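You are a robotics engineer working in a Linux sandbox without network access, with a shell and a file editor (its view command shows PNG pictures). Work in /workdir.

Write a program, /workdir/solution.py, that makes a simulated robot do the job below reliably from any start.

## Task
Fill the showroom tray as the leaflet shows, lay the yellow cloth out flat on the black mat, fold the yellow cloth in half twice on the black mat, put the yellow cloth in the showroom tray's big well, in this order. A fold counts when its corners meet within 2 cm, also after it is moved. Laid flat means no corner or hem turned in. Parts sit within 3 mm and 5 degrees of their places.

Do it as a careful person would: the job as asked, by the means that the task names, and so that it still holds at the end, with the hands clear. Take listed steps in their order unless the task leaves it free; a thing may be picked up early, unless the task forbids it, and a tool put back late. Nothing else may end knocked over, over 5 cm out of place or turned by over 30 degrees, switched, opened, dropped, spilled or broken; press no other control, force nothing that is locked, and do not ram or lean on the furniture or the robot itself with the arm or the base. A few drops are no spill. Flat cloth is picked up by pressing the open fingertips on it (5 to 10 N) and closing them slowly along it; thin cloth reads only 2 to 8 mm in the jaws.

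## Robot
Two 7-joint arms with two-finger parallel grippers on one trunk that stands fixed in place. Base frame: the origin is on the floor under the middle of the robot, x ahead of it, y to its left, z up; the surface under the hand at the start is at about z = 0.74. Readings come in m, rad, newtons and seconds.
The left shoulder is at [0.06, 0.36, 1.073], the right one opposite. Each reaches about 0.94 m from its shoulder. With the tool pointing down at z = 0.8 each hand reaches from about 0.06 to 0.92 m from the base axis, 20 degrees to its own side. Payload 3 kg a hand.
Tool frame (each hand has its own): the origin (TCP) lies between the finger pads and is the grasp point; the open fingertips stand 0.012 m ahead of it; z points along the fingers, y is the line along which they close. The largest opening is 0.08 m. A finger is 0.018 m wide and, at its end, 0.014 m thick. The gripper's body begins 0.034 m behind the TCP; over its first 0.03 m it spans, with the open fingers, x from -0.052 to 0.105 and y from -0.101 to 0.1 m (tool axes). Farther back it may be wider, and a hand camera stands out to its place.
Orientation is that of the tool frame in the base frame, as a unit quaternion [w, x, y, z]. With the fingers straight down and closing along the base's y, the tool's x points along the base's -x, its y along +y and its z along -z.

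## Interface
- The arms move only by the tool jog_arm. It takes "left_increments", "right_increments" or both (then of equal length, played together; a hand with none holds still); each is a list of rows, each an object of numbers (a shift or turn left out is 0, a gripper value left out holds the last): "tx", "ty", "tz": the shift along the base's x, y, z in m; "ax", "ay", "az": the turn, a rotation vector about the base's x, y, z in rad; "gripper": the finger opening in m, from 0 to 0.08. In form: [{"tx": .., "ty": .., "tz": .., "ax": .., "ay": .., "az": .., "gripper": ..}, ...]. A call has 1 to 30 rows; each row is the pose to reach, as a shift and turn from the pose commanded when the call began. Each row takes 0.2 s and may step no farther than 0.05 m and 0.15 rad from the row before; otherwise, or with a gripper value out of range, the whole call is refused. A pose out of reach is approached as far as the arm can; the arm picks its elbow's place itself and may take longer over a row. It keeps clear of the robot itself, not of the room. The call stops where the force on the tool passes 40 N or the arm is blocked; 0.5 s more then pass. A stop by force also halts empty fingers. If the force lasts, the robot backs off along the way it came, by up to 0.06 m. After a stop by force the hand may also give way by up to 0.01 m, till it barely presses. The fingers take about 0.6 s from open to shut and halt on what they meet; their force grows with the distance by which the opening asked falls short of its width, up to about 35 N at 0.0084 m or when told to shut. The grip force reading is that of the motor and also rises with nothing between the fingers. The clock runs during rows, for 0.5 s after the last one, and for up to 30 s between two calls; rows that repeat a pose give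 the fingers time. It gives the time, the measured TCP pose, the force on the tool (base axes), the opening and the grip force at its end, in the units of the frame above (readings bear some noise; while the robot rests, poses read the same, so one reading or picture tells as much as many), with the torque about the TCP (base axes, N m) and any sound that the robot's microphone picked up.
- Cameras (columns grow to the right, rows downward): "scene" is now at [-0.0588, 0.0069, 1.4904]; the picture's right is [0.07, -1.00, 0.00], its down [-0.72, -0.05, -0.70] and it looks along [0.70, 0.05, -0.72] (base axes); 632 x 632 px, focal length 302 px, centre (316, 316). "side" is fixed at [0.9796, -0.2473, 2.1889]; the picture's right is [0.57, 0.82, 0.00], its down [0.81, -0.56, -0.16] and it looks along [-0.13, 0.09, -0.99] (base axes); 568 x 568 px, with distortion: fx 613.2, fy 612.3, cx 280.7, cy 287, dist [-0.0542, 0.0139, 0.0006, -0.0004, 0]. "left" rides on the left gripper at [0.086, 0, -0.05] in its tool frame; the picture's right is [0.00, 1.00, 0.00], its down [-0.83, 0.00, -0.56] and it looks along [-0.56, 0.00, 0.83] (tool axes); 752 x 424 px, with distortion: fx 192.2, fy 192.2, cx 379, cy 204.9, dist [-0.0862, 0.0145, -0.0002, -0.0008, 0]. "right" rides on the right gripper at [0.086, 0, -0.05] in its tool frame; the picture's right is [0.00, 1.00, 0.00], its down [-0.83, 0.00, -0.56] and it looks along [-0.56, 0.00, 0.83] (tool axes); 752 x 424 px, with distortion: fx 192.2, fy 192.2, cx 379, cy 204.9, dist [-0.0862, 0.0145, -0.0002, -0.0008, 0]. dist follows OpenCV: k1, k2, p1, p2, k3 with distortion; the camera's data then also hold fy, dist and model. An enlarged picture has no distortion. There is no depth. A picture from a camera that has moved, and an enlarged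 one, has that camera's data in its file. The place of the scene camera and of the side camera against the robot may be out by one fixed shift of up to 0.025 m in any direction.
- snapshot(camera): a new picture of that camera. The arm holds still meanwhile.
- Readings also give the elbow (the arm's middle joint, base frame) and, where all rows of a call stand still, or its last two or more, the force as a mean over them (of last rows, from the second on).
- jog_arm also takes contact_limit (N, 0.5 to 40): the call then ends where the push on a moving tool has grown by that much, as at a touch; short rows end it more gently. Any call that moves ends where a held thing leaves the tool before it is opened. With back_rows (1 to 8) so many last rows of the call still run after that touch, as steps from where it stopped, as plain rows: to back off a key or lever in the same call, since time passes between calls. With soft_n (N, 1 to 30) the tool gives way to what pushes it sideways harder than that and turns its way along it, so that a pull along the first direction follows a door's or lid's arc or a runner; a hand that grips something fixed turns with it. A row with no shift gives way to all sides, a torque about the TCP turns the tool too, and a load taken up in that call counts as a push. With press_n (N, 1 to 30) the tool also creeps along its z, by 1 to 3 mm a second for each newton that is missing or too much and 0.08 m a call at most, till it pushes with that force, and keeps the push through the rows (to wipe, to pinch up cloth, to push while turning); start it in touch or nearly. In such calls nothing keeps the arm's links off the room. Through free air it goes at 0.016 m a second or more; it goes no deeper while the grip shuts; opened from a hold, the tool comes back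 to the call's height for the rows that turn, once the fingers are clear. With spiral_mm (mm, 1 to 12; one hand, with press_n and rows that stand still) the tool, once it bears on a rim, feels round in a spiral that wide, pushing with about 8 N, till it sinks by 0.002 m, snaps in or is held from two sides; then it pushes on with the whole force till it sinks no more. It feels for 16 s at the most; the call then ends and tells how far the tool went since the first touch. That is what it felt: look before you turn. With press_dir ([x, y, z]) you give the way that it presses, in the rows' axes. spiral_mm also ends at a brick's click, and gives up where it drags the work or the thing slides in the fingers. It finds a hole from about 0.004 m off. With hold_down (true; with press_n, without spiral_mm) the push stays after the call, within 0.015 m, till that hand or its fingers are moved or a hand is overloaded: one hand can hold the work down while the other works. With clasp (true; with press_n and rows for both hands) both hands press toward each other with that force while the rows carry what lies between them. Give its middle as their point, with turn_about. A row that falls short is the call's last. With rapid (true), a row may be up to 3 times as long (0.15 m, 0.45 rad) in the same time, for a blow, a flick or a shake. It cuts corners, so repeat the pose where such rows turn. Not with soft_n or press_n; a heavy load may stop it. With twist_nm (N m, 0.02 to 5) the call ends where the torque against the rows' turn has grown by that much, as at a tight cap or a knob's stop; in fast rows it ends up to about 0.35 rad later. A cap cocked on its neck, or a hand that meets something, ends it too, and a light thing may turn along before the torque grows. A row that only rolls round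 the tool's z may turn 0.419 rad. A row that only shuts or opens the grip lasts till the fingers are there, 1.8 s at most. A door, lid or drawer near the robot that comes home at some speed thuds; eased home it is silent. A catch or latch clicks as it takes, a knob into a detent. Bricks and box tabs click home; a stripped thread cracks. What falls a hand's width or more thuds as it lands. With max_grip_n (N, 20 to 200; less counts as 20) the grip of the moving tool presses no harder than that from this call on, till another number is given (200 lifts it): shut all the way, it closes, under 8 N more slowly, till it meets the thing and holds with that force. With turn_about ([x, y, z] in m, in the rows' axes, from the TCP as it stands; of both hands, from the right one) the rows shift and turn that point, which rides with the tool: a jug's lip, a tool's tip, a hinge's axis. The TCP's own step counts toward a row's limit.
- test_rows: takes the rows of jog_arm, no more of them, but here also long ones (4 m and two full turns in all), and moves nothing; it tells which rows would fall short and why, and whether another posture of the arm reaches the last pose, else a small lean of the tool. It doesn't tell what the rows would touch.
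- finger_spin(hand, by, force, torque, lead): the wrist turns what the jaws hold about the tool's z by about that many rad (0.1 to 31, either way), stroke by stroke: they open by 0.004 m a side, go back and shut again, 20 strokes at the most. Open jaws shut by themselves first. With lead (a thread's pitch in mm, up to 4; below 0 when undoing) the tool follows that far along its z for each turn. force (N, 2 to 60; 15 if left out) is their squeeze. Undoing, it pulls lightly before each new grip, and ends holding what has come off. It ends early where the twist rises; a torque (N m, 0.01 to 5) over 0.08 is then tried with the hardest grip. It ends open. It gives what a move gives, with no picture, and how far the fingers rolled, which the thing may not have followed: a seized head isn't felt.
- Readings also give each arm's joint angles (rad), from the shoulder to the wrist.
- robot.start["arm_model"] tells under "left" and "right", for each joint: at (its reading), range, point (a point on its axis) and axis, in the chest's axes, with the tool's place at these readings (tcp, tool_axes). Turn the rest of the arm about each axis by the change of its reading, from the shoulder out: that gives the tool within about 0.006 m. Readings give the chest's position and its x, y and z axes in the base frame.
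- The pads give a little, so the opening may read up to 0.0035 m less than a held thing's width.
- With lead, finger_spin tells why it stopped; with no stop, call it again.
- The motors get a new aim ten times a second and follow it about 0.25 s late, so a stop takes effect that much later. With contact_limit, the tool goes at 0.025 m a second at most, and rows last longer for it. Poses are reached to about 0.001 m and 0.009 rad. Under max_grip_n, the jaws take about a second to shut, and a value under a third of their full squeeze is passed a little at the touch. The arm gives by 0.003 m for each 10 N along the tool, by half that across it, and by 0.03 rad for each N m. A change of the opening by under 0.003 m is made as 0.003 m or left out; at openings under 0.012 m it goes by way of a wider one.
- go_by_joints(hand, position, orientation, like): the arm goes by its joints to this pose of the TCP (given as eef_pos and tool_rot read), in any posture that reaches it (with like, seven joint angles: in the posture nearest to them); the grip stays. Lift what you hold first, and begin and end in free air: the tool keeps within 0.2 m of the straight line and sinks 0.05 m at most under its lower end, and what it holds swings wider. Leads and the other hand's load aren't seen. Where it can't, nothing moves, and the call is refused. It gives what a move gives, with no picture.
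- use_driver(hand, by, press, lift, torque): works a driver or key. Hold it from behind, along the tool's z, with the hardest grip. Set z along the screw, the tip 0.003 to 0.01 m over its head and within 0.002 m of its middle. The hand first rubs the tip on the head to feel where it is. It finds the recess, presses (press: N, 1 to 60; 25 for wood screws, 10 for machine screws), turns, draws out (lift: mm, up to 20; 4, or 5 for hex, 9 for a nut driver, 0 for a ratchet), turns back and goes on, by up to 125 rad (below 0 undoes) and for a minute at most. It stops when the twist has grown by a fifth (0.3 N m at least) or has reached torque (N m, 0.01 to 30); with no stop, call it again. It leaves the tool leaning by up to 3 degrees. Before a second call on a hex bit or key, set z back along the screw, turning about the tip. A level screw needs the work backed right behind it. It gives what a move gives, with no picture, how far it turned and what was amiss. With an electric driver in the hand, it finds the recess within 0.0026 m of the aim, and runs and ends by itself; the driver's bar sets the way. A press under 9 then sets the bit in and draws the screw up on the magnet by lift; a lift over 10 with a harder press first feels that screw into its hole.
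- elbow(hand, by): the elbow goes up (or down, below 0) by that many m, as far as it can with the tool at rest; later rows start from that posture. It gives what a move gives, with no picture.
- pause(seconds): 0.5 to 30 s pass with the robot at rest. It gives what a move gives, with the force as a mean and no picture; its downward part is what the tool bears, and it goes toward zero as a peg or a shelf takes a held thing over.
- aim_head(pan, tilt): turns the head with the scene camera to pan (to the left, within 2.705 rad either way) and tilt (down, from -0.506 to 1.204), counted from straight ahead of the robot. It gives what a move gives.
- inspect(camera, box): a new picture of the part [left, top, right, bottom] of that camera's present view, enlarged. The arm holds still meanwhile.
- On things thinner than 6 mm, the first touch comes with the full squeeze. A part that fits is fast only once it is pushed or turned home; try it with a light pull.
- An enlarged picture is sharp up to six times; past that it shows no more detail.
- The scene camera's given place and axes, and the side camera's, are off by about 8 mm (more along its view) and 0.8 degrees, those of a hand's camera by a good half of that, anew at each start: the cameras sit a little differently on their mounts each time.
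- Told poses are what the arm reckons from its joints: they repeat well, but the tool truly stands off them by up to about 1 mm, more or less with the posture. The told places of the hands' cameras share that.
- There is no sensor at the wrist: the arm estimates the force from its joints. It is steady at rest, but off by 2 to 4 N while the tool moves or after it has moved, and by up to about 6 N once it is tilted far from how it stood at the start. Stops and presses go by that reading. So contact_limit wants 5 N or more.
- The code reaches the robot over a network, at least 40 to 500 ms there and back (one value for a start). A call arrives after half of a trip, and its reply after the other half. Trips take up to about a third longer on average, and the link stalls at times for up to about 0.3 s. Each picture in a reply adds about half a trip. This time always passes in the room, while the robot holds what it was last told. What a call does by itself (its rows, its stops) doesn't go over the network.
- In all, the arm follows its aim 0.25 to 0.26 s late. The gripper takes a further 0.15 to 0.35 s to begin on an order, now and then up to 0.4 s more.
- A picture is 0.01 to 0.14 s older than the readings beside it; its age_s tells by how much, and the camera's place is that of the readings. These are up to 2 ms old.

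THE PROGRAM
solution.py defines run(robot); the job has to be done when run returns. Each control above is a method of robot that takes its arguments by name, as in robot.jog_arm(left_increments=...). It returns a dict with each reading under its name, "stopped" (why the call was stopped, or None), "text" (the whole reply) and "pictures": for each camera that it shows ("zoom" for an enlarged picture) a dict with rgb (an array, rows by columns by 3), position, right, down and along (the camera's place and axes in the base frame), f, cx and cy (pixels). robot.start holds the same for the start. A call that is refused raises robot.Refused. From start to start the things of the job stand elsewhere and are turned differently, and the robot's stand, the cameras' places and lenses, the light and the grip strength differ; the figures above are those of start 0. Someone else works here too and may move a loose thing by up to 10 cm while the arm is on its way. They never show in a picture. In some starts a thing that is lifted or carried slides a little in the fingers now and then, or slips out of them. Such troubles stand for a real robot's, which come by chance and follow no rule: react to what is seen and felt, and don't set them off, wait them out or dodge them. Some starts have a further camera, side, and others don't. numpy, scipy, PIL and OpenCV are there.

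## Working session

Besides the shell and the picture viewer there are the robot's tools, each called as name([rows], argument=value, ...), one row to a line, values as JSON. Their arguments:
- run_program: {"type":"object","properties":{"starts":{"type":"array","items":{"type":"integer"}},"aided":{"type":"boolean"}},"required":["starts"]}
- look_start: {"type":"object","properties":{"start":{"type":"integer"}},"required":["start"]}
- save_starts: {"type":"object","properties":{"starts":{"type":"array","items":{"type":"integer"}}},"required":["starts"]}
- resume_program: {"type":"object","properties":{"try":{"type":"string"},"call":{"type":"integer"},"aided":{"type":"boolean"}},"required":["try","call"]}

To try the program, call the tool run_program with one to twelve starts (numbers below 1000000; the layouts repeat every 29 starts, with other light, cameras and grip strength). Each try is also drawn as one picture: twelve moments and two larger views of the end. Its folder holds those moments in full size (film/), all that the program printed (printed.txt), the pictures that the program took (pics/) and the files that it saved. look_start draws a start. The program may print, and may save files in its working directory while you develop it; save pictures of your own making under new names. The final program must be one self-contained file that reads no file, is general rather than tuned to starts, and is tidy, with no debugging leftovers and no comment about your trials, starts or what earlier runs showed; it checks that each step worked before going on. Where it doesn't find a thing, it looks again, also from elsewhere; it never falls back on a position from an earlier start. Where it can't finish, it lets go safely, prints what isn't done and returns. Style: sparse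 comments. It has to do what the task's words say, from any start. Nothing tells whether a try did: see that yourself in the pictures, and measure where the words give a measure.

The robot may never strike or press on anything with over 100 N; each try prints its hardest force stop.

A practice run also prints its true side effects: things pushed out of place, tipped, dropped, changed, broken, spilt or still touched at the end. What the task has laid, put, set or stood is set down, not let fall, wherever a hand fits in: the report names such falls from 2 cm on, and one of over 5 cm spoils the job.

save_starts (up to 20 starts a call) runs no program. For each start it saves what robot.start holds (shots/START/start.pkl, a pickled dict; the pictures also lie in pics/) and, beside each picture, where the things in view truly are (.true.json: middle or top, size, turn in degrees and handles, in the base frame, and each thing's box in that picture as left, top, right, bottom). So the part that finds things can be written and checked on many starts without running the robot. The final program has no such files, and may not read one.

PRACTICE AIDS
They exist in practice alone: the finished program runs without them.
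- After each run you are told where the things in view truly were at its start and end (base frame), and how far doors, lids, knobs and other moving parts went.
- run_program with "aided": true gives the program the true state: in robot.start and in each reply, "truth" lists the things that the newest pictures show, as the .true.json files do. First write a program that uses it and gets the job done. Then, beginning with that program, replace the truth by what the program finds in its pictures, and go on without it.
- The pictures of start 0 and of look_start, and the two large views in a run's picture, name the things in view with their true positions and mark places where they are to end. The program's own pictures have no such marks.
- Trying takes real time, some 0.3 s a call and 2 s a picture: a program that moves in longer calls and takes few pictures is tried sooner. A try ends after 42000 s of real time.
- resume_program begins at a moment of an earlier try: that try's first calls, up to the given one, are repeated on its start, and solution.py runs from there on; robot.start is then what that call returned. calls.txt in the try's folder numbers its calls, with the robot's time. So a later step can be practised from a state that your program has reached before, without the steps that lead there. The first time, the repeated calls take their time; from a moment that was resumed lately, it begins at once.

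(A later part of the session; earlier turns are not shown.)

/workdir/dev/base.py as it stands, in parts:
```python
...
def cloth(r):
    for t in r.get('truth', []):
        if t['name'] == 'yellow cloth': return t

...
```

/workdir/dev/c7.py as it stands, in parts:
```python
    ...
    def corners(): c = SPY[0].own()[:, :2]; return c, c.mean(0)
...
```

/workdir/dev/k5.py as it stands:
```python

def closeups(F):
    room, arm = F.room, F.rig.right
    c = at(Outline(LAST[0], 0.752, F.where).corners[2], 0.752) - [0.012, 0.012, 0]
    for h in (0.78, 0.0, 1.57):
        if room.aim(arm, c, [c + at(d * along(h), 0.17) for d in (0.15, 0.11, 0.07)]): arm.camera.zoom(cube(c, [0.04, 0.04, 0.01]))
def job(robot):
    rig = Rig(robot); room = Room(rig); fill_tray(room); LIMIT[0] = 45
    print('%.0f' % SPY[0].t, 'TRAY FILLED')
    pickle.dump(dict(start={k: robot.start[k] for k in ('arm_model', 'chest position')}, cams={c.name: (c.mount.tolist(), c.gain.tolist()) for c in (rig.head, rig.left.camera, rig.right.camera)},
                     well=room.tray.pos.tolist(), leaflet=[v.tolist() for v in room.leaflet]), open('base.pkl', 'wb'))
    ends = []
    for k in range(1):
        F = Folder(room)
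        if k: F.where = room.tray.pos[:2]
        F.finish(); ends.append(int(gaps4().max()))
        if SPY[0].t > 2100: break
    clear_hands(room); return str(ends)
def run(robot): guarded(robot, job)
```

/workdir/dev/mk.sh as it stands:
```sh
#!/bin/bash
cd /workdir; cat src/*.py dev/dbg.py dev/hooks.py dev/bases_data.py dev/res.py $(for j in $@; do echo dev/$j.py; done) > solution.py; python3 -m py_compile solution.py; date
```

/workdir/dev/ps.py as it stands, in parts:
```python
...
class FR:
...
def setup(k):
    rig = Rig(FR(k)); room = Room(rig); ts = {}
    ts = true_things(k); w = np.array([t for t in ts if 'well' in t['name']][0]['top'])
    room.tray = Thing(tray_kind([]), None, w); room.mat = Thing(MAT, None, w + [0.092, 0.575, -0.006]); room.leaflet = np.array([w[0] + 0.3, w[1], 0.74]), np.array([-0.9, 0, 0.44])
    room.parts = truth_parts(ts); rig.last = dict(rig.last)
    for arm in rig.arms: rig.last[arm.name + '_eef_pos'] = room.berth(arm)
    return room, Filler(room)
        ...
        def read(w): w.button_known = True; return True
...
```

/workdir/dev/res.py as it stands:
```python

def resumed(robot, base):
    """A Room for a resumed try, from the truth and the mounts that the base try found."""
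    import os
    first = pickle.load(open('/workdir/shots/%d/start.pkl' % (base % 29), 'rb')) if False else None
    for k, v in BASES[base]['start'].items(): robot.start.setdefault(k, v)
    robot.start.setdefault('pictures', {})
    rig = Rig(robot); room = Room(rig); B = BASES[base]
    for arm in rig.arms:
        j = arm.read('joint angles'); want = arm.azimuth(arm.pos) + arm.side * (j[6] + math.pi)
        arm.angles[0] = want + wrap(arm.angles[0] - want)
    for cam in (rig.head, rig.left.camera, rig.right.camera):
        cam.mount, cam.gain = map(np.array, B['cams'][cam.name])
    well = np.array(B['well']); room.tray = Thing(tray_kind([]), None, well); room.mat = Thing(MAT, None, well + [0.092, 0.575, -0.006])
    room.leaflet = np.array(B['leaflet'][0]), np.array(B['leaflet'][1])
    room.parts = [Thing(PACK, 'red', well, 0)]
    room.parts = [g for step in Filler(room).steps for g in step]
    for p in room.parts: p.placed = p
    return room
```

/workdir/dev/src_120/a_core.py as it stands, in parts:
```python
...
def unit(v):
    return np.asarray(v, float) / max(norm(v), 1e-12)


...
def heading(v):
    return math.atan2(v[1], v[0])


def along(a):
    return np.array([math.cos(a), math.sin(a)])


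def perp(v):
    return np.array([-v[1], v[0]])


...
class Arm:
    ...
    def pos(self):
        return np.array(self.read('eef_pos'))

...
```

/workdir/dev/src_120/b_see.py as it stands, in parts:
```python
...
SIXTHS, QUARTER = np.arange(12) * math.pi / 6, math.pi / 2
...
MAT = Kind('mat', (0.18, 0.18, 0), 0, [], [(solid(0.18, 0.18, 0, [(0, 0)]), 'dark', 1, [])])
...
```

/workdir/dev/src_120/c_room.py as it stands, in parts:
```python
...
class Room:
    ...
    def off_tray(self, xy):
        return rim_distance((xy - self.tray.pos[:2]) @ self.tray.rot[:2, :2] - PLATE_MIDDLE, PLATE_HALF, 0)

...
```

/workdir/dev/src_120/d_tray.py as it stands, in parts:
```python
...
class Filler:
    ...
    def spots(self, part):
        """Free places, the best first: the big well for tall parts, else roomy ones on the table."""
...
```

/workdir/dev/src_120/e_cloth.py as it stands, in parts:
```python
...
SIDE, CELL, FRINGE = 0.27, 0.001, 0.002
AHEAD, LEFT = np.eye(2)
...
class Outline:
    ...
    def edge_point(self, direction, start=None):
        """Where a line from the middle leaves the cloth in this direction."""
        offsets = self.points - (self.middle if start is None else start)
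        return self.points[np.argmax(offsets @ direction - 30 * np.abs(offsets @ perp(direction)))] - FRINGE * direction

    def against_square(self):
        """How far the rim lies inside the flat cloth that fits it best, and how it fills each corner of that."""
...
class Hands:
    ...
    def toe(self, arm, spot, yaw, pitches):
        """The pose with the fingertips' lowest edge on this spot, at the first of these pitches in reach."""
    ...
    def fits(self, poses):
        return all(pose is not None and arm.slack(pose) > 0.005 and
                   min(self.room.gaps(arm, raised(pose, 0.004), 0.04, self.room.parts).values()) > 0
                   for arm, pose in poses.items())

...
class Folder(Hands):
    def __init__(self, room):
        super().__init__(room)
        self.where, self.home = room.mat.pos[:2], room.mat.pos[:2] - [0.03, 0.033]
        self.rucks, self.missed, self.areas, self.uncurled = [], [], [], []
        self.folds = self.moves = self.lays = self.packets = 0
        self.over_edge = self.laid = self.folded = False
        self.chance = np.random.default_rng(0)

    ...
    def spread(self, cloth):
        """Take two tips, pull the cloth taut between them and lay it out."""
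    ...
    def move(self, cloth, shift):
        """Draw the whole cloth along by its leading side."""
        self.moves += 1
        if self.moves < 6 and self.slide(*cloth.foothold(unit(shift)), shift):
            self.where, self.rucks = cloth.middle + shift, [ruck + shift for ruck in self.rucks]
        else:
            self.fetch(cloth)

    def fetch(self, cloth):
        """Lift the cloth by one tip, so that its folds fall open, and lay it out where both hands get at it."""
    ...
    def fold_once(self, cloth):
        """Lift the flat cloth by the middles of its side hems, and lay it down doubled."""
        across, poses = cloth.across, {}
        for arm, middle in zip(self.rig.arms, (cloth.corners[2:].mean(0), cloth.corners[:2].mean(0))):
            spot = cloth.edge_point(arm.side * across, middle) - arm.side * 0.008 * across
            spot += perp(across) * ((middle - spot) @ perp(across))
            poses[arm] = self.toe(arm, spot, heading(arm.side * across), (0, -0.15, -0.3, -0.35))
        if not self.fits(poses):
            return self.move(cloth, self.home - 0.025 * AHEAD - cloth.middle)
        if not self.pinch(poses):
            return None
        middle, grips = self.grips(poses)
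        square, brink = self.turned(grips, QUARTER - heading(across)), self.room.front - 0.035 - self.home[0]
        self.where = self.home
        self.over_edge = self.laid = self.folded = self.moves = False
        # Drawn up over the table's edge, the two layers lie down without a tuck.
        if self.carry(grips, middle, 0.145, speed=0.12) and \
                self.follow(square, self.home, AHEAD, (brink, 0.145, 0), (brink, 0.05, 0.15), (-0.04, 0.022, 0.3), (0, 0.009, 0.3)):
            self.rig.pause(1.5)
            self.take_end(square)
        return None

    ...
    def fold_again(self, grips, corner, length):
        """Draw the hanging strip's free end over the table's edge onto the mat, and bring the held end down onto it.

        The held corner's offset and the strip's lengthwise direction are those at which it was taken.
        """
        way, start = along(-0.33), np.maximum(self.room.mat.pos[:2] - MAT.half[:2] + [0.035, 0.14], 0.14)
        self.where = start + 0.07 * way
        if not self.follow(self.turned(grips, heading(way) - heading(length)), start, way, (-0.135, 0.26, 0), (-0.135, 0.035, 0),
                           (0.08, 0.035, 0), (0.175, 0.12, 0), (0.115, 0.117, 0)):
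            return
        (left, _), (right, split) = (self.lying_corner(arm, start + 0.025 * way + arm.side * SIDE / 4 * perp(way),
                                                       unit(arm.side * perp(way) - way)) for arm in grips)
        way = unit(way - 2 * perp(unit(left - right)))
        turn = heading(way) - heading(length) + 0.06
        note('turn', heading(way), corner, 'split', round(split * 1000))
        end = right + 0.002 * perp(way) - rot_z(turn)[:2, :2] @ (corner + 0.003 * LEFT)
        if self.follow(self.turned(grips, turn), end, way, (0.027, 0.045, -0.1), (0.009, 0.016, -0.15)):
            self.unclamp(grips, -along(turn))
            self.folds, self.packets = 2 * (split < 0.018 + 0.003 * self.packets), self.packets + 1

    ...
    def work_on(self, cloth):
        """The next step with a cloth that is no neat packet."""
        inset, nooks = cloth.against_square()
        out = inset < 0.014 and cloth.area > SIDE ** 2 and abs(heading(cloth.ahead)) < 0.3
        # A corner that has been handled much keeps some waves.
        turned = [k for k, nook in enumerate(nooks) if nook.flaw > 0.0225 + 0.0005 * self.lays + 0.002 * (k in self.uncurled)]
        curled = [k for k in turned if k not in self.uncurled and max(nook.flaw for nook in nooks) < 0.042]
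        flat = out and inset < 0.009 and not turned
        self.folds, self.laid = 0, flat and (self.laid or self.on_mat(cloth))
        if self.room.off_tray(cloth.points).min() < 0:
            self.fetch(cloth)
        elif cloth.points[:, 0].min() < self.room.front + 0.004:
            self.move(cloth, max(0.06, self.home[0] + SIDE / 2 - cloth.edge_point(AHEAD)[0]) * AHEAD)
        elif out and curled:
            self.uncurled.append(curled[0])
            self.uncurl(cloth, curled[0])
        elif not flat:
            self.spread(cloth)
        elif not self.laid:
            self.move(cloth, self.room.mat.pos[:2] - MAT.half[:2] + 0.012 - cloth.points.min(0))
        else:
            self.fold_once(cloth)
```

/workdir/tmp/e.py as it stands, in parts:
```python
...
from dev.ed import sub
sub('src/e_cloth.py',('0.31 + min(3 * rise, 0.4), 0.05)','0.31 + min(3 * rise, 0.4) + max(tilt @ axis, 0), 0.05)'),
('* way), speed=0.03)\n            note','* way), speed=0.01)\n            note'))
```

```bash
cd /workdir && sed -n 95,252p src/a_core.py; for d in runs/119* runs/120*; do echo -n "$(sed -n '1,/> fold_once/p' $d/log.txt | grep -c taut) "; done
```

```text
        model = rig.robot.start['arm_model'][name]
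        points = np.array(model['point'])
        self.shoulder = points[0] + rig.robot.start['chest position']
        self.stretch = norm(points[3] - points[0]) + norm(points[4] - points[3])
        tool_z = np.array(model['tool_axes'])[:, 2]
        hand = np.array(model['tcp']) - points[5]
        self.hand_length = abs(float(hand @ tool_z))
        self.hand_offset = math.sqrt(hand @ hand - self.hand_length ** 2)
        self.angles = np.array([self.side * math.pi, 0, 0])
        self.opening = 0.08

    def read(self, key):
        return self.rig.last[f'{self.name}_{key}']

    @property
    def pos(self):
        return np.array(self.read('eef_pos'))

    @property
    def rot(self):
        w, x, y, z = self.read('tool_rot')
        return Rotation.from_quat([x, y, z, w]).as_matrix()

    @property
    def width(self):
        return self.read('grip_width')

    @property
    def pose(self):
        return np.r_[self.pos, self.angles]

    @property
    def lost(self):
        """Whether the last move ended because the held thing left this hand."""
        reason = self.rig.last['stopped'] or ''
        return 'left the tool' in reason and f'{self.name} hand' in reason

    def azimuth(self, p):
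        out = np.asarray(p)[..., :2] - self.shoulder[:2]
        return np.arctan2(out[..., 1], out[..., 0])

    def wrist(self, poses):
        axis = tool_rot(poses[..., 3:])[..., 2]
        back = poses[..., :3] - self.hand_length * axis
        out = back - self.shoulder
        out = out - (out * axis).sum(-1, keepdims=True) * axis
        return back - self.hand_offset * out / np.linalg.norm(out, axis=-1, keepdims=True)

    def slack(self, poses):
        """Reach to spare at these poses (position and angles), in m; below 0 also past the wrist's range."""
        poses = np.asarray(poses, float)
        turn = self.side * (poses[..., 3] - self.azimuth(poses))
        spare = self.stretch - np.linalg.norm(self.wrist(poses) - self.shoulder, axis=-1)
        return np.where((turn < -0.35) | (turn > 5.0), -1.0, spare)

    def bend(self, poses):
        """About how far the wrist is bent down at these poses; where it comes straight, the elbow swings out."""
        poses = np.asarray(poses, float)
        out = self.wrist(poses) - self.shoulder
        far = np.linalg.norm(out, axis=-1)
        forearm = np.arccos(-out[..., 2] / far) - np.arccos(np.minimum(far / self.stretch, 1))
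        return forearm - poses[..., 4] * np.cos(poses[..., 3] - self.azimuth(poses))

    def unwrap(self, poses):
        """The same poses, their yaws turned into the wrist's range."""
        poses = np.array(poses, float)
        azimuth = self.azimuth(poses)
        poses[..., 3] = azimuth + self.side * ((self.side * (poses[..., 3] - azimuth) + 0.8) % (2 * math.pi) - 0.8)
        return poses

    def settle(self, pose):
        """Go to a pose in free air by the joints, into the plain elbow-up posture."""
        p, angles, azimuth = pose[:3], pose[3:], self.azimuth(pose)
        x, y, z, w = Rotation.from_matrix(tool_rot(angles)).as_quat()
        like = [-self.side * azimuth, 0.6, 0, 1.6, 0, 1.0, self.side * (angles[0] - azimuth) - math.pi]
        reply = self.rig.robot.go_by_joints(hand=self.name, position=[float(v) for v in p],
                                            orientation=[w, x, y, z], like=[float(v) for v in like])
        self.angles = np.array(angles, float)
        self.rig.note(reply)

    def go(self, *stops, **options):
        return self.rig.go({self: stops}, **options)

    def grip(self, opening, rows=3, **options):
        self.opening = opening
        return self.rig.jog({self: [{'gripper': opening}] * rows}, **options)


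class Rig:
    def __init__(self, robot):
        self.robot = robot
        self.last = robot.start
        self.left, self.right = Arm(self, 'left'), Arm(self, 'right')
        self.arms = (self.left, self.right)
        self.note(robot.start)
        self.head = Camera(self, 'scene')
        for arm in self.arms:
            arm.camera = Camera(self, arm.name, arm)

    def note(self, reply):
        self.last = reply
        for arm in self.arms:
            arm.angles = tool_angles(arm.rot, arm.angles[0])
        return reply

    def other(self, arm):
        return self.left if arm is self.right else self.right

    def jog(self, rows, **options):
        return self.note(self.robot.jog_arm(**{f'{a.name}_increments': r for a, r in rows.items()}, **options))

    def pause(self, seconds):
        self.note(self.robot.pause(seconds=seconds))

    def go(self, stops, speed=0.22, opening=None, **options):
        """Move each arm through its poses, in step with the other; tell whether they got there."""
        for arm in stops:
            if arm.read('elbow')[2] < arm.shoulder[2] - 0.1:
                self.note(self.robot.elbow(hand=arm.name, by=0.25))
        path = {arm: [arm.pose] for arm in stops}
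        for ends in zip(*stops.values()):
            count = max(row_count(end - path[arm][-1], speed) for arm, end in zip(stops, ends))
            for arm, end in zip(stops, ends):
                path[arm] += list(np.linspace(path[arm][-1], end, count + 1)[1:])
        total = len(next(iter(path.values()))) - 1
        done = 0
        while done < total:
            count = min(30, total - done)
            while any(abs(path[a][done + k][3] - path[a][done][3]) > 2.6 for a in path for k in range(count + 1)):
                count -= 1
            rows = {arm: self.rows(arm, path[arm][done:done + count + 1], opening) for arm in path}
            reply = self.jog(rows, **options)
            if reply['stopped'] or 'out of reach' in reply['text']:
                return False
            done += count
        return True

    @staticmethod
    def rows(arm, poses, opening):
        p0, r0 = arm.pos, arm.rot
        shift_lag = poses[0][:3] - p0
        turn_lag = Rotation.from_matrix(tool_rot(poses[0][3:]) @ r0.T).as_rotvec()
        if opening is not None:
            arm.opening = opening
        rows = []
        for k, pose in enumerate(poses[1:], 1):
            caught = min(1.0, k * 0.004 / max(norm(shift_lag), 1e-9), k * 0.01 / max(norm(turn_lag), 1e-9))
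            shift = pose[:3] - p0 - (1 - caught) * shift_lag
            turn = Rotation.from_matrix(tool_rot(pose[3:]) @ r0.T @ rot_vec((caught - 1) * turn_lag)).as_rotvec()
            row = dict(zip(('tx', 'ty', 'tz', 'ax', 'ay', 'az'), map(float, np.r_[shift, turn])))
            if opening is not None:
                row['gripper'] = float(opening)
            rows.append(row)
        return rows


# ---------------------------------------------------------------- cameras

2 2 5 4 2 13 4 3 5 8 7 3 2 30 2 2 3 2 3 4 
```

```bash
cd /workdir && cat > dev/rr.py <<'E'
import sys; sys.argv=['x']; __name__='lib'
exec(open('/workdir/dev/ps.py').read())
for k in (213%29,205%29):
    room,_=setup(k); room.parts=[g for s in Filler(room).steps for g in s]; room.fronts=[room.mat.pos[0]-0.22]; F=Folder(room); arm=room.rig.right; print(room.mat.pos)
    for skew in (-0.15,0,0.15):
        across=along(QUARTER+skew)
        for pitch in (-0.35,-0.45,-0.55):
            out=[]
            for dy in (0,-0.015,-0.03):
                far=None
                for dx in np.arange(-0.08,0.04,0.002):
                    mid=F.home+[dx,dy]; p=F.toe(arm,mid-0.125*across,heading(-across),[pitch])
                    if F.fits({arm:p}): far=dx
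                out.append(None if far is None else round(far*1000))
            print('skew',skew,'pitch',pitch,'max dx from home',out)
E
python3 dev/rr.py
```

```text
[0.73  0.34  0.742]
skew -0.15 pitch -0.35 max dx from home [6, 18, 30]
skew -0.15 pitch -0.45 max dx from home [None, None, None]
skew -0.15 pitch -0.55 max dx from home [None, None, None]
skew 0 pitch -0.35 max dx from home [-18, -6, 4]
skew 0 pitch -0.45 max dx from home [None, None, None]
skew 0 pitch -0.55 max dx from home [None, None, None]
skew 0.15 pitch -0.35 max dx from home [-46, -36, -24]
skew 0.15 pitch -0.45 max dx from home [None, None, None]
skew 0.15 pitch -0.55 max dx from home [None, None, None]
[0.78  0.24  0.742]
skew -0.15 pitch -0.35 max dx from home [24, 32, 38]
skew -0.15 pitch -0.45 max dx from home [None, None, None]
skew -0.15 pitch -0.55 max dx from home [None, None, None]
skew 0 pitch -0.35 max dx from home [-2, 6, 14]
skew 0 pitch -0.45 max dx from home [None, None, None]
skew 0 pitch -0.55 max dx from home [None, None, None]
skew 0.15 pitch -0.35 max dx from home [-30, -22, -14]
skew 0.15 pitch -0.45 max dx from home [None, None, None]
skew 0.15 pitch -0.55 max dx from home [None, None, None]
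```

```bash
cd /workdir && python3 - <<'E'
import sys; sys.path.insert(0,'.')
from dev.ed import sub
sub('src/e_cloth.py',
("""        across, poses = cloth.across, {}
        for arm, middle in zip(self.rig.arms, (cloth.corners[2:].mean(0), cloth.corners[:2].mean(0))):
            spot = cloth.edge_point(arm.side * across, middle) - arm.side * 0.008 * across
            spot += perp(across) * ((middle - spot) @ perp(across))
            poses[arm] = self.toe(arm, spot, heading(arm.side * across), (0, -0.15, -0.3, -0.35))
        if not self.fits(poses):
            return self.move(cloth, self.home - 0.025 * AHEAD - cloth.middle)
""", """        across, spots = cloth.across, {}
        for arm, middle in zip(self.rig.arms, (cloth.corners[2:].mean(0), cloth.corners[:2].mean(0))):
            spot = cloth.edge_point(arm.side * across, middle) - arm.side * 0.008 * across
            spots[arm] = spot + perp(across) * ((middle - spot) @ perp(across))
        nearer = unit(np.minimum(self.mat_corner - (0.02, 0.03) - cloth.points.min(0), (0, -0.01)))
        for far in np.arange(0, 0.1, 0.005):
            poses = {arm: self.toe(arm, spot + far * nearer, heading(arm.side * across), (0, -0.15, -0.3, -0.35))
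                     for arm, spot in spots.items()}
            if self.fits(poses):
                break
        if far:
            return self.move(cloth, (far + 0.008) * nearer)
"""),
("""        self.where, self.home = room.mat.pos[:2], room.mat.pos[:2] - [0.03, 0.033]
""", """        self.where = room.mat.pos[:2]
        self.home, self.mat_corner = self.where - [0.03, 0.033], self.where - MAT.half[:2]
"""),
("np.maximum(self.room.mat.pos[:2] - MAT.half[:2] + [0.035, 0.14], 0.14)", "np.maximum(self.mat_corner + [0.035, 0.14], 0.14)"),
("""        inset, nooks = cloth.against_square()
        out = inset < 0.014 and cloth.area > SIDE ** 2 and abs(heading(cloth.ahead)) < 0.3
""", """        inset, nooks = cloth.against_square()
        # A big tuck mostly falls open when the cloth is laid again, so it is only worked on if it stays.
        lays = np.clip(self.lays, 1, 3)
        out = inset < 0.011 + 0.003 * lays and max(nook.flaw for nook in nooks) < 0.03 + 0.012 * lays and \\
            cloth.area > SIDE ** 2 and abs(heading(cloth.ahead)) < 0.3
"""),
("if k not in self.uncurled and max(nook.flaw for nook in nooks) < 0.042]", "if k not in self.uncurled]"),
("""        if self.room.off_tray(cloth.points).min() < 0:
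            self.fetch(cloth)
""", """        if self.laid:
            self.fold_once(cloth)
        elif self.room.off_tray(cloth.points).min() < 0:
            self.fetch(cloth)
"""),
("""        elif not flat:
            self.spread(cloth)
        elif not self.laid:
            self.move(cloth, self.room.mat.pos[:2] - MAT.half[:2] + 0.012 - cloth.points.min(0))
        else:
            self.fold_once(cloth)
""", """        elif flat:
            self.move(cloth, self.mat_corner + 0.012 - cloth.points.min(0))
        else:
            self.spread(cloth)
"""),
)
E
dev/mk.sh m_cloth k5; rm -rf dev/src_121; cp -r src dev/src_121; grep -h MEET runs/120*/log.txt | tr '\n' ';'
```

```text
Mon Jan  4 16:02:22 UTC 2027
1032 MEET 20 true 19;1150 MEET 16 true 13;1152 MEET 18 true 16;1266 MEET 18 true 16;1060 MEET 19 true 17;1178 MEET 18 true 20;1499 MEET 27 true 19;844 MEET 11 true 11;943 MEET 9 true 11;844 MEET 12 true 7;946 MEET 6 true 13;829 MEET 15 true 12;934 MEET 12 true 15;1051 MEET 13 true 9;1182 MEET 6 true 11;922 MEET 16 true 13;1036 MEET 5 true 15;966 MEET 16 true 15;1064 MEET 9 true 18;1912 MEET 22 true 18;2024 MEET 5 true 6;
```

```bash
cd /workdir && sed -i 's/LIMIT\[0\] = 45/LIMIT[0] = 70/' dev/k5.py; dev/mk.sh m_cloth k5
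```

```text
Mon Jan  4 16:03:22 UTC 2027
```

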